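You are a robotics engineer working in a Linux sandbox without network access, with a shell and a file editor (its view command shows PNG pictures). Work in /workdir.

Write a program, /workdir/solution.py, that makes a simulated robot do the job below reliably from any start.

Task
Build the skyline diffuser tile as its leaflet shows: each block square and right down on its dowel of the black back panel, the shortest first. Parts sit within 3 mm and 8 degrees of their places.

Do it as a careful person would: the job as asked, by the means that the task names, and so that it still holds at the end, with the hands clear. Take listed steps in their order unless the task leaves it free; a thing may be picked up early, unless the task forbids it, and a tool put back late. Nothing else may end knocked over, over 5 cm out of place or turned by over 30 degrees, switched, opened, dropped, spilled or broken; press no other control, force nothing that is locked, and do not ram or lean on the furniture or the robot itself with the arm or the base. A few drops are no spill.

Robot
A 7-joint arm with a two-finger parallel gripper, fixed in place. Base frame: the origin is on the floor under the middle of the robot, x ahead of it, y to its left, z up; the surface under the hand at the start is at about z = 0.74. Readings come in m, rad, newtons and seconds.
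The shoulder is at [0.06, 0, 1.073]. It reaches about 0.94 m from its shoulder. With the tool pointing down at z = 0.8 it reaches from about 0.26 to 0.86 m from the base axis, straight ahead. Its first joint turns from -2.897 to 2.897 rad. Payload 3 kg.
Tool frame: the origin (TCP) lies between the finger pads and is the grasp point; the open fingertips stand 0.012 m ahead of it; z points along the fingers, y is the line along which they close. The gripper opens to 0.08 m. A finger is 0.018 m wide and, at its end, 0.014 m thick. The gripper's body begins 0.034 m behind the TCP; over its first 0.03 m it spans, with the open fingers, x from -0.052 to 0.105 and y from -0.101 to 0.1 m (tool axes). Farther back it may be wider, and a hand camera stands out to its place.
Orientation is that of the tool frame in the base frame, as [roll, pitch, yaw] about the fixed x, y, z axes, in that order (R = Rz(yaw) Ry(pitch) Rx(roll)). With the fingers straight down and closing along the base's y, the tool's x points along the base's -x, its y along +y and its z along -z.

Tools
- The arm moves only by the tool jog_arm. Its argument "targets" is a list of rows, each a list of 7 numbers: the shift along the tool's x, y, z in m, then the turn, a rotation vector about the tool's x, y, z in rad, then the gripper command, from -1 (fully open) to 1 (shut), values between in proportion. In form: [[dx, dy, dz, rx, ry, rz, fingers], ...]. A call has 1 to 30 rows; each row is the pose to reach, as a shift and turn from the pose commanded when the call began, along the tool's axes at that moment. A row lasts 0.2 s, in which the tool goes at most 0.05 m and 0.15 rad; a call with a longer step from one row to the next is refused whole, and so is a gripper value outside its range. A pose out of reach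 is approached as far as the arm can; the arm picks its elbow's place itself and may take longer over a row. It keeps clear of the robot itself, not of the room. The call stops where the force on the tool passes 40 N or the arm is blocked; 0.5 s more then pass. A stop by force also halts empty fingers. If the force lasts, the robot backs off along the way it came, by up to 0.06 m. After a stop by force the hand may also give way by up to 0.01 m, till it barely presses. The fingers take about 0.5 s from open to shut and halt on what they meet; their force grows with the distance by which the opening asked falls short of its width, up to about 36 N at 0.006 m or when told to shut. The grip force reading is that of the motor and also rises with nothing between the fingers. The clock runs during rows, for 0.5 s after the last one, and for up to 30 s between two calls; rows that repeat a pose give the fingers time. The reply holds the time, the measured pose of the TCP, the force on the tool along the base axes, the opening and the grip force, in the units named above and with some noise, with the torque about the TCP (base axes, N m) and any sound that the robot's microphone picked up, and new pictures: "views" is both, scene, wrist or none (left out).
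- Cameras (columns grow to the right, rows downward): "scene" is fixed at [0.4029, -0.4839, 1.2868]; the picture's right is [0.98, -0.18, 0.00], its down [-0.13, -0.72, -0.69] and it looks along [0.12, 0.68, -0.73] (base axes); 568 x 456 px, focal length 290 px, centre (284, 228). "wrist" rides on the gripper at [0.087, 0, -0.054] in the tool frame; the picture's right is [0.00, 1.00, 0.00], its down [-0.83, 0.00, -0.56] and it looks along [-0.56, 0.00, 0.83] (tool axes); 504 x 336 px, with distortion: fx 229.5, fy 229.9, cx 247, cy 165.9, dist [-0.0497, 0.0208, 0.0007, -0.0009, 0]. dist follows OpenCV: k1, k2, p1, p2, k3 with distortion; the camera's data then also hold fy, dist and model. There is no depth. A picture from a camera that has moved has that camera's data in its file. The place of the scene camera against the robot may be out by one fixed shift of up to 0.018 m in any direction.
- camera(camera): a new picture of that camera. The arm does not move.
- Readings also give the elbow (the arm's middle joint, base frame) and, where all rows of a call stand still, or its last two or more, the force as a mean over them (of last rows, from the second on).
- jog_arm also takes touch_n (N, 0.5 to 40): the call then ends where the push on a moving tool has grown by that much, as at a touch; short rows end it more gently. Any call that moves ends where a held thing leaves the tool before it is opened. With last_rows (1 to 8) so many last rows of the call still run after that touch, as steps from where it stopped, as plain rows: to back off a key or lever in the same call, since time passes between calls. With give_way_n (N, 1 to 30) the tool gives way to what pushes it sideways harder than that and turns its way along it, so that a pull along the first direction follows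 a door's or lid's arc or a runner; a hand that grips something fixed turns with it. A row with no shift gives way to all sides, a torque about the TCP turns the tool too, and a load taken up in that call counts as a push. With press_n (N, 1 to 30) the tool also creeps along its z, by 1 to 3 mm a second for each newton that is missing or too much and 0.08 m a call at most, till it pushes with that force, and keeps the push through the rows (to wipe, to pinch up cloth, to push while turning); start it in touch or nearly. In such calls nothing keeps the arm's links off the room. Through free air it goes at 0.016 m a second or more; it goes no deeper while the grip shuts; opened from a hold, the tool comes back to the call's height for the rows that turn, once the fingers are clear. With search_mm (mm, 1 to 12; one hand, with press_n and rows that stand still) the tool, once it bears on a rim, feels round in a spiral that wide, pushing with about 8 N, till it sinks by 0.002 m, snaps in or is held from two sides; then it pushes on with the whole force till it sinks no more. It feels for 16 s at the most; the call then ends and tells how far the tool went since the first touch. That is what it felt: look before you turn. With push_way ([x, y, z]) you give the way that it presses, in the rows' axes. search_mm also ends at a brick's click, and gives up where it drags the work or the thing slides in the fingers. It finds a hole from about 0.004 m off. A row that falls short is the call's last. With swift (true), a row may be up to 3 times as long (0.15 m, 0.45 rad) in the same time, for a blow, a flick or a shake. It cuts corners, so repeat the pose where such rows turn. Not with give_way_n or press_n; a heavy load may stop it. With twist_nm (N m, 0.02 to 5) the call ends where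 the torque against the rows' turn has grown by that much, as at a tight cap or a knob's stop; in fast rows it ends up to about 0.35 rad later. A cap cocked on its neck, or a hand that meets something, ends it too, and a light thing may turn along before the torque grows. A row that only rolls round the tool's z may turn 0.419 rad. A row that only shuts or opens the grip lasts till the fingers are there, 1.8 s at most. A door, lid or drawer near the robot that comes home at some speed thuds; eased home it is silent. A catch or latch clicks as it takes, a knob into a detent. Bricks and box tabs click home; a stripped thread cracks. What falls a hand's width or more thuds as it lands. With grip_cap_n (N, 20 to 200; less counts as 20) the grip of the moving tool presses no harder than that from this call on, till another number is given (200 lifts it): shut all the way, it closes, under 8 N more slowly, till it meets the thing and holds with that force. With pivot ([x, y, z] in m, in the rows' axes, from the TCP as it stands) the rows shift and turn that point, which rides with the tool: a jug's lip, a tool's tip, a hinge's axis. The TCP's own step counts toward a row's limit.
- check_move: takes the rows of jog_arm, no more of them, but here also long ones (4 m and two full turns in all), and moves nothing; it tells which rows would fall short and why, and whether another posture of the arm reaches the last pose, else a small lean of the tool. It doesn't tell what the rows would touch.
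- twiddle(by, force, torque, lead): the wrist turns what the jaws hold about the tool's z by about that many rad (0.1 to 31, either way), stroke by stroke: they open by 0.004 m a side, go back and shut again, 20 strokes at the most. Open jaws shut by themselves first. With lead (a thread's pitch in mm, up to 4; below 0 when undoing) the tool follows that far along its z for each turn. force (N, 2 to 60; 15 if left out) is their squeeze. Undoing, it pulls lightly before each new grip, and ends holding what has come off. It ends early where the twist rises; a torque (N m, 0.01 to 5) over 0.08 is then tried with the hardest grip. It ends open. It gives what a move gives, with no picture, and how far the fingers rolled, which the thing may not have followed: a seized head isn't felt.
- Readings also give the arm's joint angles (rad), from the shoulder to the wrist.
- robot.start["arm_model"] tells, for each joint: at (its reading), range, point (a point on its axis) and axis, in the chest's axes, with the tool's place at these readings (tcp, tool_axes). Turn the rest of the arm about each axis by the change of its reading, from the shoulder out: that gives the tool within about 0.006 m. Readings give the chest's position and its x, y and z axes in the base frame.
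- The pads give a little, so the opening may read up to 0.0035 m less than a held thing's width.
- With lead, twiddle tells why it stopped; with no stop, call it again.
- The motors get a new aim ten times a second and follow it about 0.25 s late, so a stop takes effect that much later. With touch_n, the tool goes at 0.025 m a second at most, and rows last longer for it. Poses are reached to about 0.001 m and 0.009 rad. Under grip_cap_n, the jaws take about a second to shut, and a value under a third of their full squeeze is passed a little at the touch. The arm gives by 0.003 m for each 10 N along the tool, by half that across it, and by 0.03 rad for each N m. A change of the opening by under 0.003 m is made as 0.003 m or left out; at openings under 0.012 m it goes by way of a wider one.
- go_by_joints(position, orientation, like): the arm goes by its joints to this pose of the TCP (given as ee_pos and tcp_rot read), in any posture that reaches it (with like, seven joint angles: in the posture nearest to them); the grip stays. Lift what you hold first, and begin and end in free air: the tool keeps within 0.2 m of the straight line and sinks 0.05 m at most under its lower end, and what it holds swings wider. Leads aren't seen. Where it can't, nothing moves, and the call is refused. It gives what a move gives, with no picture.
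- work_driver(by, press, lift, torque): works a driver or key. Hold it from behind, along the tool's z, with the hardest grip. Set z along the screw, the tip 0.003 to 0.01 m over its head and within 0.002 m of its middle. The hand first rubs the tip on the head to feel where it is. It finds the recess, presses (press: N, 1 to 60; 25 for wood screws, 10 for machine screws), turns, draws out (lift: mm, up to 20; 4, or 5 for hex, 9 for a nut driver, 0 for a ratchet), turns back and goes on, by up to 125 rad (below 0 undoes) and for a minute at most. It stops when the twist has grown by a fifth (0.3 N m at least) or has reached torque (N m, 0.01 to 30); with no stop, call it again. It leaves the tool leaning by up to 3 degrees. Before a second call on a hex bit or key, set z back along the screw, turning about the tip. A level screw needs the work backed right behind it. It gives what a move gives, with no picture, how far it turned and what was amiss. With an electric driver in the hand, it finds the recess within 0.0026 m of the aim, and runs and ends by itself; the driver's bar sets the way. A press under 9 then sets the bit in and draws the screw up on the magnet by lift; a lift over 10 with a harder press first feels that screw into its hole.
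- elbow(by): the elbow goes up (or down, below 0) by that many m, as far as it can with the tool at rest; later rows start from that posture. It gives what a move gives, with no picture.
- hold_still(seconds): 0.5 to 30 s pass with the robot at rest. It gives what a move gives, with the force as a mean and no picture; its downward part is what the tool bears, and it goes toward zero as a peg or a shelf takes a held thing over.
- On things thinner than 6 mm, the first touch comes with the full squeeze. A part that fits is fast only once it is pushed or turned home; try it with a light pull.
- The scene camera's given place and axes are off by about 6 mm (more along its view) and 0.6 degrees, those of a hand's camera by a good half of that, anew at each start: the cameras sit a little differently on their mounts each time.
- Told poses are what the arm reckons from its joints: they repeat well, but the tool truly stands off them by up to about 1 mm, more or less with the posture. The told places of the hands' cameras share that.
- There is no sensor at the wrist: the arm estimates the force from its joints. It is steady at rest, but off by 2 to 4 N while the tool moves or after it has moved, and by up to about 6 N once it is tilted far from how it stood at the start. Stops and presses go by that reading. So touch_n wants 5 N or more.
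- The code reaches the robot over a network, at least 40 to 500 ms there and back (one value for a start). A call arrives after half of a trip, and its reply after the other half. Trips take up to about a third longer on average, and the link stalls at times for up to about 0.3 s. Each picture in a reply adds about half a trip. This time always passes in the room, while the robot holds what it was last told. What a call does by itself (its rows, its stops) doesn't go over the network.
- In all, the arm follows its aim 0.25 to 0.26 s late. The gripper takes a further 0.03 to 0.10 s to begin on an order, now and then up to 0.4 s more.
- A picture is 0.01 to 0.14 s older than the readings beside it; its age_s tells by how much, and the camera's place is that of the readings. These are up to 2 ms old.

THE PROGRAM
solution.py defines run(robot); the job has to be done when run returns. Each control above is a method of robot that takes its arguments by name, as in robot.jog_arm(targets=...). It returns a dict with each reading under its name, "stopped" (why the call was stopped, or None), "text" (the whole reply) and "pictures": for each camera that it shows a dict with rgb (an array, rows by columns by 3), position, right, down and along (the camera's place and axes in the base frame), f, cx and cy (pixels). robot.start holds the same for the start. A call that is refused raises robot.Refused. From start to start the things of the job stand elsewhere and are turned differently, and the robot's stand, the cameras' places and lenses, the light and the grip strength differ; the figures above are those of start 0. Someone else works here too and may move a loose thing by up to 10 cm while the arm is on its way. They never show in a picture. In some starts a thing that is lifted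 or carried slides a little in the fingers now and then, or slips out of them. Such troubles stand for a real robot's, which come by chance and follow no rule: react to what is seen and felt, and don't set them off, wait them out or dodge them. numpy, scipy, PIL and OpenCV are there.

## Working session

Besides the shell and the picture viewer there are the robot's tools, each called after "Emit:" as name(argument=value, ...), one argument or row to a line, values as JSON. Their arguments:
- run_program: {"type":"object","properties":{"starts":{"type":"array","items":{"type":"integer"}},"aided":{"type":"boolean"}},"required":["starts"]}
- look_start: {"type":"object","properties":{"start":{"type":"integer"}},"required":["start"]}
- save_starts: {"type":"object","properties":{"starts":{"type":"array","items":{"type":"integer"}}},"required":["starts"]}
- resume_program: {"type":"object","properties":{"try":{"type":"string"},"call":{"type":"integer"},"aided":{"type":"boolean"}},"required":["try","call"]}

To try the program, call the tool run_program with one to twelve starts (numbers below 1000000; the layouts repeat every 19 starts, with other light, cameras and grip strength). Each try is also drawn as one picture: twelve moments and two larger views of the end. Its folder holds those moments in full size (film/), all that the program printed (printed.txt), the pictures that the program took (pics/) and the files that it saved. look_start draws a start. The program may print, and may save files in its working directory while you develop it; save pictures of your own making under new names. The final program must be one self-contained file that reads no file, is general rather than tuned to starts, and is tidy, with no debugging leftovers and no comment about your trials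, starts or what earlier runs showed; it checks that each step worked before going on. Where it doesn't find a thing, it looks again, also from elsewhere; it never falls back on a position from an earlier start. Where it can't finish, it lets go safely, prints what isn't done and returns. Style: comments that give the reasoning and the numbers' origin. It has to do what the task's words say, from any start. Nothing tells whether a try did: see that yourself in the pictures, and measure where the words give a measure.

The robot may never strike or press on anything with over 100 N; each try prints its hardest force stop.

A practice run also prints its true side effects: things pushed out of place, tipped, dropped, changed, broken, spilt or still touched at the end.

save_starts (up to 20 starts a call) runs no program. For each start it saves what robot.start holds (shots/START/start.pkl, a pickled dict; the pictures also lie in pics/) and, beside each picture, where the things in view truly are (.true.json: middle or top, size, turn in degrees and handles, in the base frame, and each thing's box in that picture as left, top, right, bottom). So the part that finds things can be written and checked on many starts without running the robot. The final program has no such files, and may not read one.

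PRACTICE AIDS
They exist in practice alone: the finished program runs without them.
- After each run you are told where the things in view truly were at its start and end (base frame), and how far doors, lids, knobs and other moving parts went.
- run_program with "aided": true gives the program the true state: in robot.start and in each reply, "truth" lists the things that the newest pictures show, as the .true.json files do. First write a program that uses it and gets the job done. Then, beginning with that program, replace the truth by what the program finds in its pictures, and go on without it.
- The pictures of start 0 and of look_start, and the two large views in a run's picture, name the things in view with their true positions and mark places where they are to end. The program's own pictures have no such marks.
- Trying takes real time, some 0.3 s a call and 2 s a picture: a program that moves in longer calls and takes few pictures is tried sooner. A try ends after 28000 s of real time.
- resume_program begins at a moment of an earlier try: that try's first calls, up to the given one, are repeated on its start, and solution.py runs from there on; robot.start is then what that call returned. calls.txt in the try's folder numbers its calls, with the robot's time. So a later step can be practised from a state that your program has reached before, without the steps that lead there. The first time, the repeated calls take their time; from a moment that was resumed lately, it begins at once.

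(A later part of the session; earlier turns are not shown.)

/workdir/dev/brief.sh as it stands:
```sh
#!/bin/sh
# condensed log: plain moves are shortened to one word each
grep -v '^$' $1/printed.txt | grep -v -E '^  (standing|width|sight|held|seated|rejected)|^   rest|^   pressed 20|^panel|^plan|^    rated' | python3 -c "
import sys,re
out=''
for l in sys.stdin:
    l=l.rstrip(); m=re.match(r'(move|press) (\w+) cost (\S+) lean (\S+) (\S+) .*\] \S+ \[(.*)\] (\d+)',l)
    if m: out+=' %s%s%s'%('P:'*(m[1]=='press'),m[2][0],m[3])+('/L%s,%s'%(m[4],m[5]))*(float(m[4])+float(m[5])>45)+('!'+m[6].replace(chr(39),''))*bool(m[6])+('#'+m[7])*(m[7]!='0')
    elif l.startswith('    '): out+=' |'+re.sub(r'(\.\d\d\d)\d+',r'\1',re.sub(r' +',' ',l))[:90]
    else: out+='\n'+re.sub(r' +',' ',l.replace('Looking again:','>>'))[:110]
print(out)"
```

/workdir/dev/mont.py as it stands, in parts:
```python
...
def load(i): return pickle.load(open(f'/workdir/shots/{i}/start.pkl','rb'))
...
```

View /workdir/runs/020_start1008/film.png

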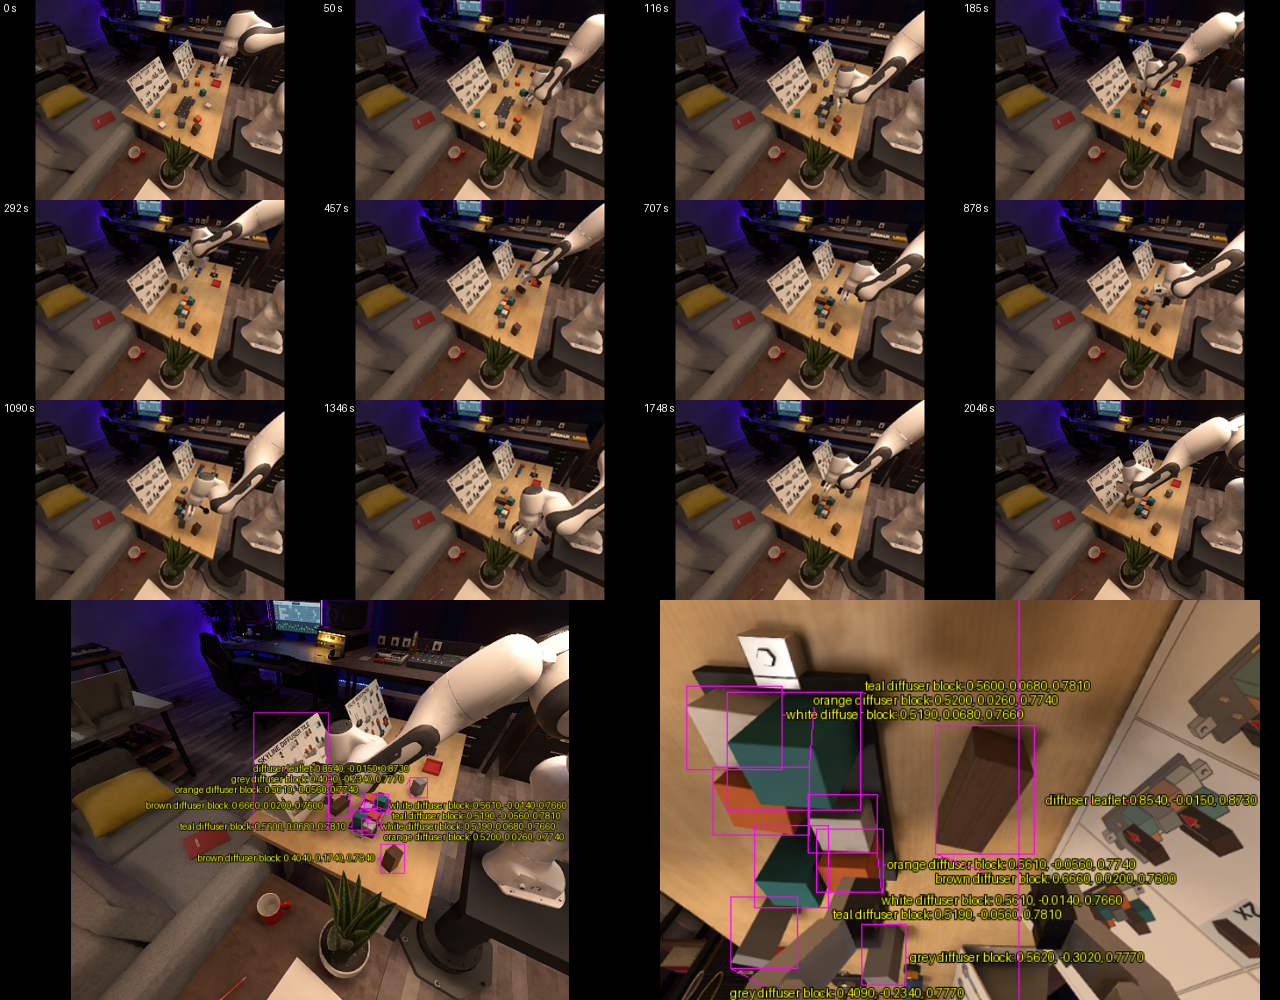

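```bash
cd /workdir; grep -v '^$' runs/020_start1008/printed.txt | awk '/out of reach/{f=1} f' | head -30; grep -v '^$' runs/020_start1008/printed.txt | grep -B8 'out of reach' | head -12; cat > dev/tr.py <<'E'
import pickle,numpy as np,sys
np.set_printoptions(suppress=True,linewidth=200,precision=3)
from scipy.spatial.transform import Rotation as R
log=pickle.load(open(sys.argv[1]+'/log.pkl','rb'))
def show(a,b,cams=False):
    for i in range(a,min(b,len(log))):
        n,kw,r=log[i]
        if n=='check_move': continue
        if n=='camera':
            if cams: print(i,'camera')
            continue
        ax=R.from_euler('xyz',r['tcp_rot']).as_matrix()
        print(i,n[:5],len(kw.get('targets',[])),'t%.0f'%r['time'],np.array(r['ee_pos']),'z',ax[:,2].round(2),np.array(r['joint angles']).round(1),'w%.3f'%r['width'],np.round(r['ft_force']).astype(int),(r['stopped'] or '')[:40],'SHORT'*('out of reach' in r['text']))
if sys.argv[2].isdigit(): show(int(sys.argv[2]),int(sys.argv[3]),len(sys.argv)>4)
else:
    for i,(n,kw,r) in enumerate(log):
        if n!='check_move' and sys.argv[2] in r['text']: print(i,n,r['text'][:int(sys.argv[3])].replace('\n',' '))
E
python3 dev/tr.py runs/020_start1008 "out of reach" 330
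```

```text
Looking again: a pose was out of reach.
  seated (0, 0) [ 0.6 -0.2 -1.2 -3.2] shown 0.51 share 0.49
  seated (1, 2) [  0.2   0.1   7.3 -18.7] shown 0.46 share 0.17
  seated (0, 1) [ 1.  -0.3 -0.4 -2.3] shown 1.44 share 0.40
  seated (1, 3) [-0.   0.  -2.3 16.8] shown 0.03 share 0.35
  seated (0, 3) [  0.3  -0.6  -2.5 -10.8] shown 2.00 share 0.51
  seated (1, 0) [-0.1  1.  -0.9  1.6] shown 0.47 share 0.63
  gone? grey [0.503 0.169 0.777] 0.64 2.0
  gone? grey [ 0.616 -0.19   0.76 ] 0.54 2.0
  examine white [ 0.677 -0.349  0.76 ] 4
    rated [0.02, 0.04, 0.05, 0.03, 0.03, 0.02, 0.02, 0.02]
    tumbled 0.07
  examine white [ 0.557 -0.004  0.76 ] 4
    rated [0.05, 0.03, 0.0, 0.25, 0.02]
    tumbled 0.07
  examine white [0.824 0.212 0.76 ] 1
  examine white [0.506 0.284 0.76 ] 4
    rated [0.04, 0.03, 0.03, 0.01, 0.02]
    tumbled 0.04
  examine orange [0.509 0.011 0.76 ] 4
    rated [0.02, 0.21, 0.05, 0.11, 0.13, 0.32, 0.09, 0.06]
    tumbled 0.14
  examine orange [ 0.377 -0.463  0.76 ] 4
    rated [0.02]
    tumbled 0.04
  examine brown [0.572 0.11  0.76 ] 4
    rated [0.02, 0.02, 0.1, 0.02, 0.0, 0.02, 0.01, 0.01]
    tumbled 0.15
  examine brown [ 0.545 -0.103  0.76 ] 4
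    rated [0.01, 0.04, 0.06, 0.01, 0.02, 0.06, 0.01, 0.01]
    tumbled 0.57
    holes 0.24595613777637482 0.06565387547016144
    found brown [ 0.5248 -0.284   0.7598] [ 0.83 -0.56  0.01] 0.52
move brown cost 8.1 lean 29 50 twist -2 -0 [0.    0.01  0.026] 0.068 [] 0
  sight [ 0.   0.4 -0.   2.1] share 1.00
  sight [-0.1 -0.  -0.   1.2] share 0.92
  sight [ 0.  -0.4 -0.  -4.2] share 0.59
  width 0.0399 23.6
Looking again: a pose was out of reach.
67 elbow time: 97.4 ee_pos: [0.56, -0.0044, 0.8204] tcp_rot: [-3.141, 0.0, 1.566] ft_force: [-1.6, -1.5, -1.1] moment: [0.26, -0.25, 0.2] width: 0.0393 grasp_force: 23.9 joint angles: [0.435, 0.367, -0.403, 2.381, 0.335, 0.443, 1.328] elbow: [0.2412, 0.0478, 1.3411] out of reach, approached as far as the arm can: row 1 chest position: [-
105 elbow time: 152.3 ee_pos: [0.5417, -0.3503, 0.8627] tcp_rot: [-3.14, 0.0, -2.763] ft_force: [-0.1, 0.1, -0.3] moment: [-0.01, -0.21, 0.11] width: 0.0681 grasp_force: 0.1 joint angles: [-0.145, 0.496, -0.494, 2.04, 0.361, 0.689, -1.248] elbow: [0.2661, -0.069, 1.3159] out of reach, approached as far as the arm can: row 1 chest position
116 elbow time: 169.6 ee_pos: [0.5611, -0.0553, 0.8377] tcp_rot: [3.141, -0.003, 1.574] ft_force: [-0.6, -0.9, -0.9] moment: [0.08, -0.22, 0.03] width: 0.0399 grasp_force: 23.8 joint angles: [0.485, 0.353, -0.555, 2.37, 0.396, 0.503, 1.175] elbow: [0.2351, 0.043, 1.345] out of reach, approached as far as the arm can: row 1 chest position:
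131 elbow time: 189.4 ee_pos: [0.4593, -0.2261, 0.8779] tcp_rot: [3.136, -0.003, 2.459] ft_force: [0.2, 0.3, -0.5] moment: [0.02, -0.12, 0.12] width: 0.0681 grasp_force: 0.0 joint angles: [0.168, 0.12, -0.665, 2.534, 0.162, 0.52, 0.047] elbow: [0.1702, -0.0329, 1.379] out of reach, approached as far as the arm can: row 1 chest position: [
141 elbow time: 203.3 ee_pos: [0.5192, -0.055, 0.8668] tcp_rot: [-3.141, 0.0, 3.138] ft_force: [-0.2, -0.4, -1.1] moment: [0.02, -0.18, 0.07] width: 0.0399 grasp_force: 23.5 joint angles: [0.358, 0.147, -0.459, 2.525, 0.136, 0.489, -0.213] elbow: [0.185, 0.0079, 1.375] out of reach, approached as far as the arm can: row 1 chest position: 
181 elbow time: 260.0 ee_pos: [0.6355, -0.277, 0.8925] tcp_rot: [-3.138, -0.003, 2.344] ft_force: [-0.5, -1.5, -0.6] moment: [0.15, -0.21, -0.04] width: 0.0681 grasp_force: 0.1 joint angles: [-0.042, 0.538, -0.443, 1.857, 0.304, 0.819, 0.157] elbow: [0.284, -0.0449, 1.3062] out of reach, approached as far as the arm can: row 1 chest posit
204 elbow time: 286.6 ee_pos: [0.4796, -0.195, 1.1318] tcp_rot: [-3.14, -0.33, 3.141] ft_force: [-1.3, 0.4, 0.5] moment: [-0.01, -0.16, 0.13] width: 0.0522 grasp_force: 0.0 joint angles: [0.04, -0.112, -0.401, 1.99, -0.157, 1.566, -0.328] elbow: [0.1008, -0.031, 1.3959] out of reach, approached as far as the arm can: row 1 chest position:
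217 elbow time: 308.4 ee_pos: [0.542, -0.144, 0.8756] tcp_rot: [3.14, 0.153, 2.848] ft_force: [0.4, -0.4, -1.7] moment: [0.08, -0.24, 0.07] width: 0.0522 grasp_force: 0.2 joint angles: [0.049, 0.182, -0.316, 2.492, 0.164, 0.326, -0.117] elbow: [0.1949, -0.0192, 1.37] out of reach, approached as far as the arm can: row 1 chest position: [-
222 elbow time: 314.9 ee_pos: [0.6307, -0.0923, 0.8752] tcp_rot: [-3.139, 0.154, 1.354] ft_force: [0.4, 0.1, -1.9] moment: [0.03, -0.03, -0.02] width: 0.0522 grasp_force: 0.2 joint angles: [0.216, 0.401, -0.353, 2.107, -0.028, 0.674, 1.696] elbow: [0.256, 0.014, 1.334] out of reach, approached as far as the arm can: row 1 chest position: 
229 elbow time: 329.2 ee_pos: [0.7008, -0.1396, 0.9076] tcp_rot: [3.138, 0.351, -2.237] ft_force: [0.8, 0.6, -0.4] moment: [-0.07, 0.11, 0.09] width: 0.0681 grasp_force: 0.1 joint angles: [-0.649, 0.508, 0.414, 1.908, 0.218, 0.648, -1.367] elbow: [0.2549, -0.1059, 1.3121] out of reach, approached as far as the arm can: row 1 chest positio
258 elbow time: 373.3 ee_pos: [0.51, -0.252, 0.8756] tcp_rot: [-3.138, 0.15, -0.632] ft_force: [-1.4, -0.4, 0.8] moment: [0.01, -0.11, 0.11] width: 0.0519 grasp_force: 0.1 joint angles: [-0.035, 0.314, -0.48, 2.225, 0.23, 0.799, -3.19] elbow: [0.226, -0.0441, 1.351] out of reach, approached as far as the arm can: row 1 chest position: [-0
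263 elbow time: 379.5 ee_pos: [0.4094, -0.2711, 0.8758] tcp_rot: [3.142, 0.15, -2.131] ft_force: [-0.4, -1.2, -0.2] moment: [0.2, -0.04, 0.12] width: 0.0519 grasp_force: 0.0 joint angles: [-0.01, 0.089, -0.658, 2.566, 0.394, 0.555, -2.018] elbow: [0.1531, -0.0511, 1.382] out of reach, approached as far as the arm can: row 1 chest position
277 elbow time: 405.6 ee_pos: [0.3886, -0.2144, 0.8594] tcp_rot: [-3.126, 0.361, -2.948] ft_force: [2.3, -0.5, -0.5] moment: [0.15, 0.1, 0.15] width: 0.0678 grasp_force: 0.0 joint angles: [0.326, -0.002, -0.808, 2.773, 1.232, 0.222, -1.868] elbow: [0.1319, -0.0379, 1.389] out of reach, approached as far as the arm can: row 1 chest positio
317 elbow time: 463.2 ee_pos: [0.5525, -0.2164, 0.8759] tcp_rot: [-3.14, 0.15, 1.089] ft_force: [-0.5, 0.4, -1.1] moment: [0.02, -0.11, 0.04] width: 0.0522 grasp_force: 0.0 joint angles: [-0.059, 0.3, -0.326, 2.255, -0.094, 0.623, 1.758] elbow: [0.2261, -0.036, 1.3519] out of reach, approached as far as the arm can: row 1 chest position: 
361 elbow time: 527.2 ee_pos: [0.585, -0.2275, 0.8759] tcp_rot: [-3.136, 0.15, 1.106] ft_force: [-1.5, -3.0, 0.2] moment: [0.4, -0.33, 0.13] width: 0.0522 grasp_force: 0.0 joint angles: [0.155, 0.422, -0.541, 2.128, 0.105, 0.672, 1.604] elbow: [0.2581, -0.0121, 1.3321] out of reach, approached as far as the arm can: row 1 chest position: 
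376 jog_arm time: 554.3 ee_pos: [0.5266, -0.3506, 0.9201] tcp_rot: [-3.14, 0.841, 2.496] ft_force: [0.6, 0.4, -1.3] moment: [0.06, -0.18, -0.03] width: 0.0399 grasp_force: 24.3 joint angles: [-0.653, 0.358, 0.014, 2.512, 0.021, -0.569, -0.016] elbow: [0.2101, -0.1131, 1.3402] out of reach, approached as far as the arm can: row 4 (row 4: joi
377 jog_arm time: 555.5 ee_pos: [0.5273, -0.3514, 0.921] tcp_rot: [-3.14, 0.841, 2.496] ft_force: [0.5, 0.2, -1.5] moment: [0.08, -0.1, -0.09] width: 0.0399 grasp_force: 24.5 joint angles: [-0.653, 0.356, 0.016, 2.51, 0.021, -0.565, -0.017] elbow: [0.2101, -0.1131, 1.3402] out of reach, approached as far as the arm can: row 3 (row 3: joint 
378 jog_arm time: 556.4 ee_pos: [0.5256, -0.35, 0.9221] tcp_rot: [-3.14, 0.841, 2.496] ft_force: [0.6, 0.2, -1.9] moment: [0.07, -0.27, -0.09] width: 0.0399 grasp_force: 23.9 joint angles: [-0.654, 0.351, 0.016, 2.517, 0.021, -0.567, -0.016] elbow: [0.208, -0.1121, 1.3419] out of reach, approached as far as the arm can: row 2 (row 2: joint 
379 jog_arm time: 557.4 ee_pos: [0.522, -0.3491, 0.9229] tcp_rot: [-3.14, 0.841, 2.496] ft_force: [0.8, -0.1, -2.2] moment: [0.04, -0.12, -0.05] width: 0.0399 grasp_force: 23.8 joint angles: [-0.658, 0.342, 0.016, 2.529, 0.014, -0.571, -0.014] elbow: [0.206, -0.1111, 1.343] out of reach, approached as far as the arm can: row 2 (row 2: joint
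380 jog_arm time: 558.5 ee_pos: [0.5167, -0.3424, 0.9249] tcp_rot: [-3.14, 0.841, 2.496] ft_force: [2.1, 0.3, -1.4] moment: [0.01, 0.04, -0.02] width: 0.0399 grasp_force: 24.2 joint angles: [-0.651, 0.321, 0.014, 2.557, 0.023, -0.578, -0.016] elbow: [0.2019, -0.1069, 1.3469] out of reach, approached as far as the arm can: row 3 (row 3: join
381 jog_arm time: 559.9 ee_pos: [0.5171, -0.3428, 0.9185] tcp_rot: [3.138, 0.832, 2.49] ft_force: [2.1, 0.6, -1.0] moment: [0.01, 0.03, 0.02] width: 0.0399 grasp_force: 23.9 joint angles: [-0.656, 0.339, 0.017, 2.55, 0.016, -0.579, -0.01] elbow: [0.2059, -0.1102, 1.344] out of reach, approached as far as the arm can: row 4 (row 4: joint 6 a
385 elbow time: 566.9 ee_pos: [0.4781, 0.0349, 0.9615] tcp_rot: [-3.141, -0.305, -3.136] ft_force: [0.1, 0.4, -0.8] moment: [-0.05, -0.14, 0.0] width: 0.0399 grasp_force: 24.4 joint angles: [-0.801, -0.087, 0.871, 2.396, 0.093, 1.11, -0.002] elbow: [0.1229, 0.026, 1.392] out of reach, approached as far as the arm can: row 1 chest position
389 elbow time: 570.8 ee_pos: [0.4493, -0.0655, 0.9621] tcp_rot: [3.14, -0.154, -3.14] ft_force: [-0.5, -0.9, -1.2] moment: [-0.03, -0.24, -0.03] width: 0.0399 grasp_force: 23.9 joint angles: [-0.387, -0.22, 0.232, 2.588, 0.033, 0.92, -0.188] elbow: [0.076, 0.0139, 1.3989] out of reach, approached as far as the arm can: row 1 chest positi
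418 elbow time: 623.3 ee_pos: [0.6299, 0.0117, 0.8757] tcp_rot: [3.138, 0.149, 0.199] ft_force: [0.6, -0.9, 0.8] moment: [0.15, 0.06, 0.06] width: 0.0 grasp_force: 18.9 joint angles: [-0.29, 0.428, 0.328, 2.023, -0.215, 0.869, -3.168] elbow: [0.2612, -0.0319, 1.328] out of reach, approached as far as the arm can: row 1 chest position: [-0
431 elbow time: 642.4 ee_pos: [0.5525, 0.0713, 0.8755] tcp_rot: [3.138, 0.153, 1.634] ft_force: [-0.6, -0.3, 1.0] moment: [0.07, -0.14, 0.04] width: 0.0 grasp_force: 19.3 joint angles: [-0.279, 0.218, 0.435, 2.382, -0.431, 0.614, 2.018] elbow: [0.2052, -0.0051, 1.365] out of reach, approached as far as the arm can: row 1 chest position: [
436 elbow time: 651.5 ee_pos: [0.75, 0.2179, 0.8755] tcp_rot: [3.142, 0.148, 3.063] ft_force: [0.6, -0.7, -0.8] moment: [0.16, -0.1, 0.02] width: 0.0 grasp_force: 19.0 joint angles: [0.052, 0.728, 0.312, 1.588, -0.384, 0.744, 0.623] elbow: [0.3269, 0.0391, 1.2569] out of reach, approached as far as the arm can: row 1 chest position: [-0.0
442 elbow time: 663.8 ee_pos: [0.5787, 0.2893, 0.9534] tcp_rot: [3.14, -0.147, 0.08] ft_force: [1.2, -1.7, -0.9] moment: [0.2, -0.03, 0.11] width: 0.0 grasp_force: 18.7 joint angles: [0.178, 0.241, 0.347, 2.133, -0.237, 0.661, -2.532] elbow: [0.204, 0.0541, 1.3609] out of reach, approached as far as the arm can: row 1 chest position: [-0.
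468 elbow time: 709.0 ee_pos: [0.4344, 0.0097, 0.8754] tcp_rot: [-3.14, 0.154, -3.115] ft_force: [0.0, -0.2, 0.5] moment: [-0.09, -0.05, 0.14] width: 0.0 grasp_force: 18.5 joint angles: [-0.449, -0.138, 0.546, 2.896, 0.276, 0.218, -0.192] elbow: [0.102, 0.0269, 1.3961] out of reach, approached as far as the arm can: row 1 chest position: 
473 elbow time: 716.1 ee_pos: [0.5018, 0.0854, 0.8755] tcp_rot: [-3.14, 0.15, 1.667] ft_force: [0.0, 0.7, 1.3] moment: [0.05, -0.06, 0.06] width: 0.0 grasp_force: 18.7 joint angles: [-1.962, -0.148, 2.204, 2.553, -0.058, 0.524, 1.77] elbow: [0.1581, 0.062, 1.378] out of reach, approached as far as the arm can: row 1 chest position: [-0.0,
479 elbow time: 730.8 ee_pos: [0.4096, -0.5298, 0.8744] tcp_rot: [-3.14, 0.15, -1.117] ft_force: [-0.3, -0.3, 0.0] moment: [0.07, -0.1, 0.13] width: 0.0 grasp_force: 18.7 joint angles: [-1.412, 0.635, 0.482, 1.737, -0.307, 1.002, -2.827] elbow: [0.1371, -0.237, 1.2841] out of reach, approached as far as the arm can: row 1 chest position: 
498 elbow time: 768.6 ee_pos: [0.6457, 0.1167, 0.8762] tcp_rot: [-3.14, 0.148, 0.074] ft_force: [0.5, -1.2, 0.4] moment: [0.19, 0.02, 0.0] width: 0.0 grasp_force: 18.6 joint angles: [0.073, 0.475, 0.127, 1.915, -0.049, 0.902, -2.99] elbow: [0.2761, 0.026, 1.317] out of reach, approached as far as the arm can: row 1 chest position: [-0.0, 
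528 elbow time: 818.4 ee_pos: [0.5552, -0.0282, 0.8758] tcp_rot: [3.14, 0.152, 1.433] ft_force: [-0.8, -1.1, 0.2] moment: [0.21, -0.21, 0.15] width: 0.0 grasp_force: 18.5 joint angles: [-0.485, 0.213, 0.442, 2.386, -0.428, 0.618, 2.014] elbow: [0.2001, -0.0341, 1.3658] out of reach, approached as far as the arm can: row 1 chest position: 
534 elbow time: 836.1 ee_pos: [0.5714, 0.1279, 0.8758] tcp_rot: [3.142, 0.15, 0.122] ft_force: [-0.5, -1.3, 1.0] moment: [0.13, -0.14, -0.02] width: 0.0 grasp_force: 18.9 joint angles: [-0.202, 0.337, 0.447, 2.187, -0.176, 0.808, -2.901] elbow: [0.238, 0.0, 1.3469] out of reach, approached as far as the arm can: row 1 chest position: [-0.
543 elbow time: 848.6 ee_pos: [0.4252, 0.0993, 0.8763] tcp_rot: [3.14, 0.149, -2.876] ft_force: [0.3, -1.4, 0.0] moment: [0.18, -0.03, 0.2] width: 0.0 grasp_force: 18.6 joint angles: [-0.372, -0.145, 0.726, 2.878, 0.36, 0.239, -0.253] elbow: [0.095, 0.0452, 1.395] out of reach, approached as far as the arm can: row 1 chest position: [-0.0
548 elbow time: 855.6 ee_pos: [0.4725, 0.1896, 0.8757] tcp_rot: [3.138, 0.15, 1.911] ft_force: [0.5, -0.4, 0.2] moment: [0.07, -0.03, 0.07] width: 0.0 grasp_force: 19.5 joint angles: [-1.548, -0.213, 2.047, 2.545, 0.082, 0.522, 1.665] elbow: [0.131, 0.1061, 1.374] out of reach, approached as far as the arm can: row 1 chest position: [-0.0
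554 elbow time: 873.2 ee_pos: [0.4652, 0.1489, 0.8756] tcp_rot: [3.14, 0.152, 0.232] ft_force: [-0.4, -2.0, 0.1] moment: [0.13, 0.04, 0.0] width: 0.0 grasp_force: 18.5 joint angles: [-0.377, 0.11, 0.712, 2.52, -0.089, 0.691, -2.962] elbow: [0.17, 0.0148, 1.3799] out of reach, approached as far as the arm can: row 1 chest position: [-0.0, 
559 elbow time: 879.9 ee_pos: [0.4142, 0.0597, 0.8759] tcp_rot: [3.141, 0.152, -1.267] ft_force: [0.5, -1.2, -0.4] moment: [0.21, 0.02, -0.01] width: 0.0 grasp_force: 18.2 joint angles: [-0.443, -0.157, 0.628, 2.817, 0.499, 0.527, -2.138] elbow: [0.096, 0.037, 1.3959] out of reach, approached as far as the arm can: row 1 chest position: [
564 elbow time: 887.4 ee_pos: [0.3572, 0.118, 0.8926] tcp_rot: [-3.136, -0.155, -2.766] ft_force: [-1.4, -0.9, 0.8] moment: [0.04, -0.2, 0.07] width: 0.0 grasp_force: 18.1 joint angles: [-0.337, -0.351, 0.803, 2.855, 0.379, 0.731, -0.269] elbow: [0.0279, 0.074, 1.389] out of reach, approached as far as the arm can: row 1 chest position: [
569 elbow time: 894.9 ee_pos: [0.3599, 0.1988, 0.8756] tcp_rot: [-3.14, 0.147, 2.023] ft_force: [-0.8, -1.1, -0.3] moment: [0.1, -0.17, 0.12] width: 0.0 grasp_force: 18.8 joint angles: [-0.361, -0.251, 1.075, 2.834, 0.178, 0.473, 1.656] elbow: [0.047, 0.082, 1.389] out of reach, approached as far as the arm can: row 1 chest position: [0.0
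577 elbow time: 907.9 ee_pos: [0.3391, -0.3141, 1.132] tcp_rot: [-3.138, -0.451, 3.138] ft_force: [-1.2, -0.9, 0.8] moment: [0.21, -0.14, 0.05] width: 0.0 grasp_force: 18.7 joint angles: [-0.237, -0.239, -0.426, 2.122, -0.361, 1.611, -0.578] elbow: [0.0498, -0.033, 1.398] out of reach, approached as far as the arm can: row 1 chest positio
< truncated lines 80-83 >
...r as the arm can: row 1 chest po
659 elbow time: 1042.7 ee_pos: [0.3339, -0.4002, 0.876] tcp_rot: [-3.136, 0.152, 2.173] ft_force: [0.8, -2.0, -1.2] moment: [0.32, 0.09, 0.13] width: 0.0519 grasp_force: 0.0 joint angles: [-0.428, 0.155, -0.51, 2.548, 0.206, 0.312, -0.148] elbow: [0.1521, -0.0859, 1.374] out of reach, approached as far as the arm can: row 1 chest position
664 elbow time: 1049.2 ee_pos: [0.4357, -0.4163, 0.8756] tcp_rot: [-3.14, 0.15, 0.671] ft_force: [-0.3, -0.3, 0.3] moment: [0.06, -0.05, 0.01] width: 0.0519 grasp_force: 0.0 joint angles: [-0.188, 0.414, -0.62, 2.169, 0.145, 0.656, 1.587] elbow: [0.2361, -0.082, 1.3349] out of reach, approached as far as the arm can: row 1 chest position:
671 elbow time: 1067.2 ee_pos: [0.6374, -0.0082, 0.8756] tcp_rot: [3.138, 0.15, -0.14] ft_force: [0.0, -0.5, -0.4] moment: [0.12, -0.15, 0.11] width: 0.0519 grasp_force: 0.0 joint angles: [-0.319, 0.447, 0.316, 1.991, -0.157, 0.88, -2.913] elbow: [0.2651, -0.041, 1.3239] out of reach, approached as far as the arm can: row 1 chest position
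689 elbow time: 1097.4 ee_pos: [0.4045, 0.2266, 0.8756] tcp_rot: [-3.138, 0.152, -0.874] ft_force: [0.4, -0.1, 0.4] moment: [0.08, -0.24, 0.09] width: 0.0519 grasp_force: 0.1 joint angles: [0.087, 0.0, 0.476, 2.667, 0.312, 0.513, -1.981] elbow: [0.13, 0.0441, 1.3889] out of reach, approached as far as the arm can: row 1 chest position: [-
693 elbow time: 1102.3 ee_pos: [0.3232, 0.217, 0.8758] tcp_rot: [-3.138, 0.152, -2.025] ft_force: [1.4, 0.3, -0.7] moment: [0.07, 0.02, 0.11] width: 0.0519 grasp_force: 0.1 joint angles: [0.183, -0.243, 0.651, 2.958, 0.691, 0.295, -0.941] elbow: [0.0389, 0.0472, 1.396] out of reach, approached as far as the arm can: row 1 chest position: 
698 elbow time: 1111.3 ee_pos: [0.7077, 0.2536, 0.8914] tcp_rot: [-3.14, -0.145, -0.092] ft_force: [0.8, -0.7, -0.9] moment: [0.07, -0.07, -0.02] width: 0.0519 grasp_force: 0.1 joint angles: [-0.016, 0.654, 0.457, 1.71, -0.494, 0.752, -2.36] elbow: [0.3117, 0.032, 1.2789] out of reach, approached as far as the arm can: row 1 chest positio
716 elbow time: 1140.5 ee_pos: [0.3393, -0.314, 1.1311] tcp_rot: [-3.14, -0.45, 3.138] ft_force: [-1.0, 0.1, -0.7] moment: [-0.07, -0.08, 0.02] width: 0.0519 grasp_force: 0.0 joint angles: [-0.414, -0.223, -0.267, 2.126, -0.33, 1.599, -0.607] elbow: [0.0578, -0.0229, 1.3988] out of reach, approached as far as the arm can: row 1 chest posi
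728 elbow time: 1160.6 ee_pos: [0.6213, 0.2945, 0.892] tcp_rot: [3.14, -0.147, 0.347] ft_force: [0.9, -1.7, -0.3] moment: [0.2, -0.11, 0.02] width: 0.0519 grasp_force: 0.0 joint angles: [0.199, 0.452, 0.291, 2.005, -0.265, 0.571, -2.82] elbow: [0.2599, 0.064, 1.3232] out of reach, approached as far as the arm can: row 1 chest position: [-
758 elbow time: 1202.5 ee_pos: [0.48, -0.1946, 1.1325] tcp_rot: [-3.138, -0.328, 3.14] ft_force: [-0.5, -0.1, -0.4] moment: [-0.05, -0.06, 0.09] width: 0.0519 grasp_force: 0.1 joint angles: [0.098, -0.115, -0.456, 1.988, -0.162, 1.567, -0.319] elbow: [0.101, -0.032, 1.395] out of reach, approached as far as the arm can: row 1 chest positi
768 elbow time: 1219.6 ee_pos: [0.52, -0.0506, 0.8766] tcp_rot: [-3.138, 0.152, -1.587] ft_force: [0.8, 0.4, 0.2] moment: [0.06, 0.05, 0.12] width: 0.0519 grasp_force: 0.0 joint angles: [0.394, 0.133, -0.513, 2.501, 0.403, 0.576, -2.016] elbow: [0.1799, 0.0058, 1.3769] out of reach, approached as far as the arm can: row 1 chest position: 
786 elbow time: 1250.0 ee_pos: [0.3441, -0.4812, 0.8929] tcp_rot: [3.14, -0.152, -2.607] ft_force: [0.7, 0.1, -0.4] moment: [-0.01, -0.08, 0.16] width: 0.0519 grasp_force: 0.1 joint angles: [-0.353, 0.37, -0.658, 2.183, 0.113, 0.672, -1.602] elbow: [0.207, -0.1081, 1.344] out of reach, approached as far as the arm can: row 1 chest positio
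791 elbow time: 1256.9 ee_pos: [0.3346, -0.4012, 0.8765] tcp_rot: [-3.14, 0.147, 2.172] ft_force: [0.1, -0.4, -0.4] moment: [0.1, -0.13, -0.04] width: 0.0519 grasp_force: 0.1 joint angles: [-0.087, 0.208, -0.822, 2.531, 0.417, 0.349, -0.304] elbow: [0.1751, -0.0709, 1.371] out of reach, approached as far as the arm can: row 1 chest positi
796 elbow time: 1263.9 ee_pos: [0.4349, -0.4162, 0.8762] tcp_rot: [-3.14, 0.15, 0.672] ft_force: [-0.7, 0.0, -0.1] moment: [0.13, -0.02, 0.09] width: 0.0519 grasp_force: 0.1 joint angles: [-0.379, 0.368, -0.431, 2.173, 0.003, 0.651, 1.681] elbow: [0.218, -0.1001, 1.341] out of reach, approached as far as the arm can: row 1 chest position:
803 elbow time: 1280.5 ee_pos: [0.6372, -0.0076, 0.8756] tcp_rot: [-3.14, 0.148, -0.141] ft_force: [-0.7, -1.0, -0.3] moment: [0.09, -0.08, 0.11] width: 0.0519 grasp_force: 0.2 joint angles: [-0.305, 0.442, 0.302, 1.997, -0.14, 0.874, -2.925] elbow: [0.264, -0.0389, 1.3249] out of reach, approached as far as the arm can: row 1 chest posit
822 elbow time: 1315.4 ee_pos: [0.4011, 0.2856, 0.8976] tcp_rot: [3.138, -0.402, 0.553] ft_force: [1.0, -1.5, -1.3] moment: [0.17, -0.06, 0.21] width: 0.0519 grasp_force: 0.1 joint angles: [0.106, 0.005, 0.431, 2.737, -0.927, 0.0, -2.231] elbow: [0.1319, 0.0419, 1.389] out of reach, approached as far as the arm can: row 1 chest position: 
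827 elbow time: 1322.6 ee_pos: [0.4418, 0.2235, 0.8754] tcp_rot: [3.14, 0.148, -0.939] ft_force: [-0.7, -0.8, 0.1] moment: [0.01, -0.14, 0.02] width: 0.0519 grasp_force: 0.0 joint angles: [0.087, 0.077, 0.414, 2.573, 0.232, 0.531, -1.902] elbow: [0.156, 0.0419, 1.3819] out of reach, approached as far as the arm can: row 1 chest position: 
832 elbow time: 1328.9 ee_pos: [0.3403, 0.2367, 0.876] tcp_rot: [3.14, 0.152, -2.439] ft_force: [0.9, -0.9, -0.6] moment: [0.31, -0.04, 0.04] width: 0.0519 grasp_force: 0.0 joint angles: [0.138, -0.169, 0.668, 2.911, 0.407, 0.23, -0.286] elbow: [0.0629, 0.052, 1.3951] out of reach, approached as far as the arm can: row 1 chest position: [
840 elbow time: 1341.0 ee_pos: [0.3235, 0.2174, 0.8757] tcp_rot: [3.138, 0.156, -2.03] ft_force: [0.8, -1.0, 1.4] moment: [0.24, -0.01, 0.03] width: 0.0519 grasp_force: 0.1 joint angles: [0.243, -0.232, 0.579, 2.96, 0.66, 0.286, -0.918] elbow: [0.0439, 0.0431, 1.396] out of reach, approached as far as the arm can: row 1 chest position: [-
845 elbow time: 1349.9 ee_pos: [0.354, 0.2866, 0.8977] tcp_rot: [-3.142, -0.396, 2.056] ft_force: [0.4, -1.2, 1.2] moment: [0.04, -0.1, -0.05] width: 0.0519 grasp_force: 0.1 joint angles: [-0.157, -0.11, 0.874, 2.679, 0.878, 0.628, 1.054] elbow: [0.0879, 0.06, 1.393] out of reach, approached as far as the arm can: row 1 chest position: [-
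851 elbow time: 1364.5 ee_pos: [0.7222, -0.0008, 0.8975] tcp_rot: [-3.136, -0.401, -0.147] ft_force: [0.6, -0.8, -0.4] moment: [0.05, -0.1, 0.01] width: 0.0519 grasp_force: 0.2 joint angles: [-0.363, 0.489, 0.333, 2.037, -0.634, 0.286, -2.515] elbow: [0.2722, -0.0519, 1.3161] out of reach, approached as far as the arm can: row 1 chest pos
864 elbow time: 1382.8 ee_pos: [0.7139, 0.074, 0.8754] tcp_rot: [-3.138, 0.148, 1.641] ft_force: [-1.0, -1.2, -0.1] moment: [0.14, -0.19, 0.11] width: 0.0519 grasp_force: 0.0 joint angles: [0.412, 0.599, -0.3, 1.773, 0.028, 0.808, 1.641] elbow: [0.2931, 0.075, 1.29] out of reach, approached as far as the arm can: row 1 chest position: [-0
872 elbow time: 1396.9 ee_pos: [0.3388, -0.3139, 1.1315] tcp_rot: [3.14, -0.448, -3.14] ft_force: [-1.4, -0.4, 0.9] moment: [0.13, -0.31, -0.02] width: 0.0519 grasp_force: 0.0 joint angles: [-0.148, -0.25, -0.508, 2.122, -0.374, 1.62, -0.565] elbow: [0.0462, -0.0379, 1.3972] out of reach, approached as far as the arm can: row 1 chest posi
876 elbow time: 1400.6 ee_pos: [0.5396, -0.3643, 1.1317] tcp_rot: [-3.138, -0.103, 3.14] ft_force: [-1.1, -0.3, -0.1] moment: [0.11, -0.24, -0.11] width: 0.0519 grasp_force: 0.1 joint angles: [-0.161, 0.211, -0.522, 1.656, 0.038, 1.381, -0.682] elbow: [0.188, -0.0621, 1.3671] out of reach, approached as far as the arm can: row 1 chest pos
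895 elbow time: 1434.2 ee_pos: [0.7333, 0.1637, 0.9232] tcp_rot: [3.142, 0.149, 1.693] ft_force: [-0.6, 0.1, -0.9] moment: [-0.06, -0.17, -0.23] width: 0.0519 grasp_force: 0.0 joint angles: [0.668, 0.668, -0.49, 1.578, 0.18, 0.984, 1.616] elbow: [0.283, 0.1259, 1.276] out of reach, approached as far as the arm can: row 1 chest position: [
922 elbow time: 1491.0 ee_pos: [0.7446, 0.2414, 0.8755] tcp_rot: [3.141, 0.15, 1.878] ft_force: [0.0, -0.5, -0.6] moment: [0.1, -0.1, -0.02] width: 0.0519 grasp_force: 0.1 joint angles: [0.511, 0.785, -0.187, 1.422, -0.023, 0.955, 1.655] elbow: [0.3119, 0.1239, 1.239] out of reach, approached as far as the arm can: row 1 chest position: [
940 elbow time: 1523.5 ee_pos: [0.7362, -0.2504, 0.9229] tcp_rot: [3.141, 0.15, 1.108] ft_force: [-0.2, 1.3, -0.4] moment: [-0.14, -0.22, 0.14] width: 0.0519 grasp_force: 0.0 joint angles: [0.012, 0.752, -0.449, 1.419, 0.176, 1.049, 1.616] elbow: [0.3309, -0.0317, 1.2532] out of reach, approached as far as the arm can: row 1 chest positio
947 elbow time: 1543.0 ee_pos: [0.6226, 0.294, 0.8921] tcp_rot: [3.14, -0.148, 0.344] ft_force: [0.1, 0.8, -0.8] moment: [0.03, -0.24, 0.05] width: 0.0519 grasp_force: 0.0 joint angles: [0.075, 0.475, 0.419, 1.998, -0.37, 0.585, -2.751] elbow: [0.268, 0.0491, 1.3202] out of reach, approached as far as the arm can: row 1 chest position: [-
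967 elbow time: 1575.5 ee_pos: [0.6191, -0.1716, 0.8607] tcp_rot: [-3.14, 0.349, 1.424] ft_force: [-0.5, -0.8, -1.3] moment: [-0.05, -0.23, -0.01] width: 0.0678 grasp_force: 0.0 joint angles: [0.295, 0.485, -0.539, 2.11, -0.19, 0.602, 1.684] elbow: [0.2729, 0.0201, 1.3201] out of reach, approached as far as the arm can: row 1 chest positi
1035 elbow time: 1691.3 ee_pos: [0.4473, -0.1697, 0.8925] tcp_rot: [3.138, 0.15, 1.052] ft_force: [-1.0, -0.2, -0.8] moment: [0.04, -0.11, 0.0] width: 0.0471 grasp_force: 0.1 joint angles: [-1.375, -0.045, 0.997, 2.637, -0.211, 0.555, 1.89] elbow: [0.1339, -0.0159, 1.391] out of reach, approached as far as the arm can: row 1 chest position
1041 elbow time: 1701.2 ee_pos: [0.5197, 0.0674, 0.8715] tcp_rot: [3.138, 0.0, 3.061] ft_force: [0.1, -0.3, -0.2] moment: [0.14, -0.1, -0.04] width: 0.0681 grasp_force: 0.0 joint angles: [-0.906, 0.243, 1.0, 2.506, -0.4, 0.538, 0.511] elbow: [0.1879, -0.051, 1.369] out of reach, approached as far as the arm can: row 1 chest position: [-0.0
1052 elbow time: 1714.6 ee_pos: [0.48, 0.0352, 0.9615] tcp_rot: [3.136, -0.302, -3.136] ft_force: [0.2, -0.3, -0.5] moment: [-0.01, 0.01, -0.13] width: 0.0681 grasp_force: 0.0 joint angles: [-1.082, -0.131, 1.147, 2.391, 0.152, 1.114, -0.049] elbow: [0.123, 0.042, 1.3909] out of reach, approached as far as the arm can: row 1 chest position
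1056 elbow time: 1717.9 ee_pos: [0.4505, -0.0646, 0.9618] tcp_rot: [3.14, -0.152, -3.133] ft_force: [0.2, 0.0, -0.5] moment: [0.03, -0.12, 0.02] width: 0.0681 grasp_force: 0.1 joint angles: [-0.899, -0.286, 0.75, 2.583, 0.208, 0.932, -0.33] elbow: [0.0841, 0.0599, 1.3929] out of reach, approached as far as the arm can: row 1 chest position
1060 elbow time: 1722.2 ee_pos: [0.4803, 0.095, 1.132] tcp_rot: [-3.14, -0.331, 3.142] ft_force: [-1.0, -0.9, -0.1] moment: [0.1, -0.23, -0.03] width: 0.0681 grasp_force: 0.1 joint angles: [-0.543, -0.241, 0.672, 2.073, 0.176, 1.592, 0.065] elbow: [0.0749, 0.0509, 1.395] out of reach, approached as far as the arm can: row 1 chest position:
1069 elbow time: 1737.7 ee_pos: [0.7061, -0.0241, 0.9] tcp_rot: [-3.136, 0.15, -0.166] ft_force: [-0.6, -0.1, -0.7] moment: [0.11, -0.17, 0.01] width: 0.0681 grasp_force: 0.1 joint angles: [-0.452, 0.627, 0.485, 1.676, -0.288, 1.066, -2.843] elbow: [0.2969, -0.0719, 1.2859] out of reach, approached as far as the arm can: row 1 chest positi
1087 elbow time: 1770.0 ee_pos: [0.6018, -0.0145, 0.8869] tcp_rot: [-3.138, -0.147, -0.16] ft_force: [0.7, 0.0, -0.5] moment: [0.12, -0.01, -0.13] width: 0.0681 grasp_force: 0.0 joint angles: [-0.639, 0.281, 0.585, 2.344, -0.386, 0.442, -2.726] elbow: [0.211, -0.0548, 1.357] out of reach, approached as far as the arm can: row 1 chest posit
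1105 elbow time: 1801.8 ee_pos: [0.597, 0.0251, 0.8774] tcp_rot: [-3.14, 0.148, -0.082] ft_force: [-0.6, -1.2, -0.2] moment: [0.03, -0.15, -0.12] width: 0.0681 grasp_force: 0.1 joint angles: [-0.059, 0.326, 0.103, 2.15, -0.019, 0.813, -3.005] elbow: [0.2389, -0.0021, 1.346] out of reach, approached as far as the arm can: row 1 chest positi
1140 elbow time: 1862.1 ee_pos: [0.4098, 0.0235, 0.9077] tcp_rot: [3.14, -0.15, -3.075] ft_force: [0.0, -0.8, -0.5] moment: [0.11, -0.11, -0.07] width: 0.0681 grasp_force: 0.1 joint angles: [-0.461, -0.251, 0.562, 2.766, 0.199, 0.75, -0.147] elbow: [0.07, 0.0442, 1.3959] out of reach, approached as far as the arm can: row 1 chest position:
1145 elbow time: 1869.2 ee_pos: [0.4358, 0.1004, 0.8905] tcp_rot: [-3.141, 0.147, 1.71] ft_force: [0.6, -0.8, -1.1] moment: [0.0, -0.11, -0.05] width: 0.0681 grasp_force: 0.0 joint angles: [-0.648, -0.183, 0.988, 2.745, 0.017, 0.525, 1.745] elbow: [0.091, 0.063, 1.3921] out of reach, approached as far as the arm can: row 1 chest position: 
1152 elbow time: 1879.4 ee_pos: [0.4801, 0.0349, 0.962] tcp_rot: [3.141, -0.3, -3.142] ft_force: [-0.9, 1.3, 1.0] moment: [-0.09, -0.29, -0.01] width: 0.0681 grasp_force: 0.1 joint angles: [-0.44, -0.063, 0.513, 2.393, 0.058, 1.103, 0.033] elbow: [0.124, 0.015, 1.3931] out of reach, approached as far as the arm can: row 1 chest position: [
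1159 elbow time: 1885.7 ee_pos: [0.4801, 0.0958, 1.132] tcp_rot: [-3.14, -0.332, 3.138] ft_force: [-0.8, 0.7, -1.5] moment: [-0.14, -0.12, 0.1] width: 0.0681 grasp_force: 0.2 joint angles: [-0.412, -0.22, 0.557, 2.073, 0.152, 1.588, 0.094] elbow: [0.077, 0.0399, 1.3969] out of reach, approached as far as the arm can: row 1 chest position: 
1178 elbow time: 1908.5 ee_pos: [0.48, 0.0354, 0.9626] tcp_rot: [-3.142, -0.302, -3.141] ft_force: [-0.2, -0.9, 0.5] moment: [0.09, -0.13, -0.01] width: 0.0681 grasp_force: 0.1 joint angles: [-0.391, -0.061, 0.466, 2.391, 0.054, 1.108, 0.037] elbow: [0.1239, 0.014, 1.3929] out of reach, approached as far as the arm can: row 1 chest positio
1185 elbow time: 1914.7 ee_pos: [0.4793, 0.0952, 1.1319] tcp_rot: [3.142, -0.326, -3.141] ft_force: [0.1, -0.1, -0.4] moment: [0.11, -0.14, -0.06] width: 0.0681 grasp_force: 0.0 joint angles: [-0.365, -0.222, 0.513, 2.08, 0.147, 1.581, 0.098] elbow: [0.0749, 0.0379, 1.397] out of reach, approached as far as the arm can: row 1 chest positio
1266 elbow time: 2041.3 ee_pos: [0.6482, 0.0676, 0.8757] tcp_rot: [-3.138, 0.15, 1.63] ft_force: [0.1, -0.5, -1.6] moment: [-0.01, -0.01, -0.08] width: 0.0519 grasp_force: 0.1 joint angles: [0.613, 0.461, -0.482, 2.051, 0.093, 0.7, 1.613] elbow: [0.251, 0.0869, 1.3231] out of reach, approached as far as the arm can: row 1 chest position: [
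```

```bash
cd /workdir; for s in 1014; do echo "== $s"; dev/brief.sh runs/020_start$s | cut -c1-260 | head -64; done
```

```text
== 1014
 w5.2 w27.9/L30,30!teal t4.2
 examine teal [0.488 0.256 0.769] 4 | holes None 0.032 | found teal [0.488 0.254 0.769 ] [-0. 0. 1.] 0.85 w11.9/L30,30 o1.3 o4.2
>> the block slipped out of the fingers.
 examine orange [0.423 0.413 0.762] 4 | holes 0.315 0.040 | found orange [0.423 0.412 0.76 ] [0.99 0.15 0. ] 0.73 o13.6/L20,53
>> the block slipped out of the fingers.
 examine orange [0.563 0.361 0.762] 4 | holes 0.881 0.021 | found orange [0.564 0.359 0.76 ] [-0.66 0.75 0. ] 0.8 o25.4/L50,23!brown b6.2
 examine brown [0.158 0.586 0.784] 4 | holes None 0.019 | found brown [0.158 0.585 0.784 ] [-0. -0. 1.] 0.68 o9.4/L50,23
 examine orange [0.308 0.436 0.766] 4 | holes None 0.021 | found orange [0.320 0.429 0.761] [-0. 0. 1.] 0.83 o2.8 t0.5
>> the block slipped out of the fingers.
 examine teal [0.443 0.184 0.76 ] 4 | holes None 0.385 | found teal [0.439 0.197 0.76 ] [-0.18 -0.98 -0. ] 0.82 t12.9/L20,56#3
 examine teal [0.578 0.376 0.773] 4 | holes None 0.026 | found teal [0.574 0.381 0.769 ] [-0. 0. 1.] 0.91 t2.0 t1.5 g1.0 g3.8 b0.6
>> the block slipped out of the fingers.
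 examine white [0.764 0.409 0.76 ] 2 | tumbled 0.1
 examine white [0.425 0.697 0.76 ] 3 | tumbled 0.21
 examine white [0.698 0.46 0.76 ] 2 | tumbled 0.15
 examine white [0.494 0.643 0.76 ] 3 | tumbled 0.33
 examine brown [0.329 0.835 0.76 ] 1
 examine brown [0.107 0.649 0.76 ] 2 | tumbled 0.13
 examine brown [0.347 0.589 0.76 ] 4 | tumbled 0.29
 examine brown [0.881 0.142 0.76 ] 3 | tumbled 0.05
 examine white [0.518 0.61 0.76 ] 3 | tumbled 0.2
 examine brown [0.857 0.223 0.76 ] 4 | tumbled 0.04
>> no white block was found.
 examine white [0.761 0.409 0.76 ] 3 | tumbled 0.11
 examine white [0.425 0.697 0.76 ] 3 | tumbled 0.11
 examine white [0.695 0.46 0.76 ] 2 | tumbled 0.23
 examine white [0.494 0.637 0.76 ] 3 | tumbled 0.29
 examine brown [0.329 0.835 0.76 ] 1
 examine brown [0.11 0.652 0.76 ] 2 | tumbled 0.14
 examine brown [0.344 0.589 0.76 ] 4 | tumbled 0.1
 examine brown [0.878 0.145 0.76 ] 3 | tumbled 0.04
 examine white [0.927 0.946 0.754] 0
 examine brown [0.857 0.223 0.76 ] 4 | tumbled 0.03
>> no white block was found.
 examine white [0.668 0.925 0.754] 0
 examine white [0.764 0.409 0.76 ] 3 | tumbled 0.11
 examine white [0.425 0.697 0.76 ] 3 | tumbled 0.11
 examine white [0.695 0.46 0.76 ] 2 | tumbled 0.29
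 examine white [0.497 0.637 0.76 ] 3 | tumbled 0.34
 examine brown [0.329 0.835 0.76 ] 1
 examine brown [0.107 0.649 0.76 ] 2 | tumbled 0.15
 examine brown [0.347 0.589 0.76 ] 4 | tumbled 0.24
 examine brown [0.881 0.142 0.76 ] 3 | tumbled 0.05
 examine white [0.94 0.957 0.754] 0
>> no white block was found.
 examine white [0.761 0.409 0.76 ] 3 | tumbled 0.2
 examine white [0.428 0.697 0.76 ] 4 | tumbled 0.17
 examine white [0.695 0.46 0.76 ] 2 | tumbled 0.18
 examine white [0.494 0.637 0.76 ] 3 | tumbled 0.34
 examine brown [0.329 0.835 0.76 ] 1
 examine brown [0.107 0.649 0.76 ] 2 | tumbled 0.19
 examine brown [0.881 0.145 0.76 ] 3 | tumbled 0.04
 examine brown [0.344 0.586 0.76 ] 4 | tumbled 0.27
 examine brown [0.857 0.223 0.76 ] 4 | tumbled 0.04
>> no white block was found.
 examine white [0.761 0.409 0.76 ] 3 | tumbled 0.12
 examine white [0.428 0.697 0.76 ] 4 | tumbled 0.16
 examine white [0.698 0.46 0.76 ] 2 | tumbled 0.13
 examine white [0.494 0.637 0.76 ] 3 | tumbled 0.29
 examine brown [0.329 0.832 0.76 ] 1
 examine brown [0.107 0.649 0.76 ] 2 | tumbled 0.12
 examine brown [0.347 0.589 0.76 ] 4 | tumbled 0.28
 examine brown [0.854 0.226 0.76 ] 4 | tumbled 0.04
 examine white [0.946 0.953 0.754] 0
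```

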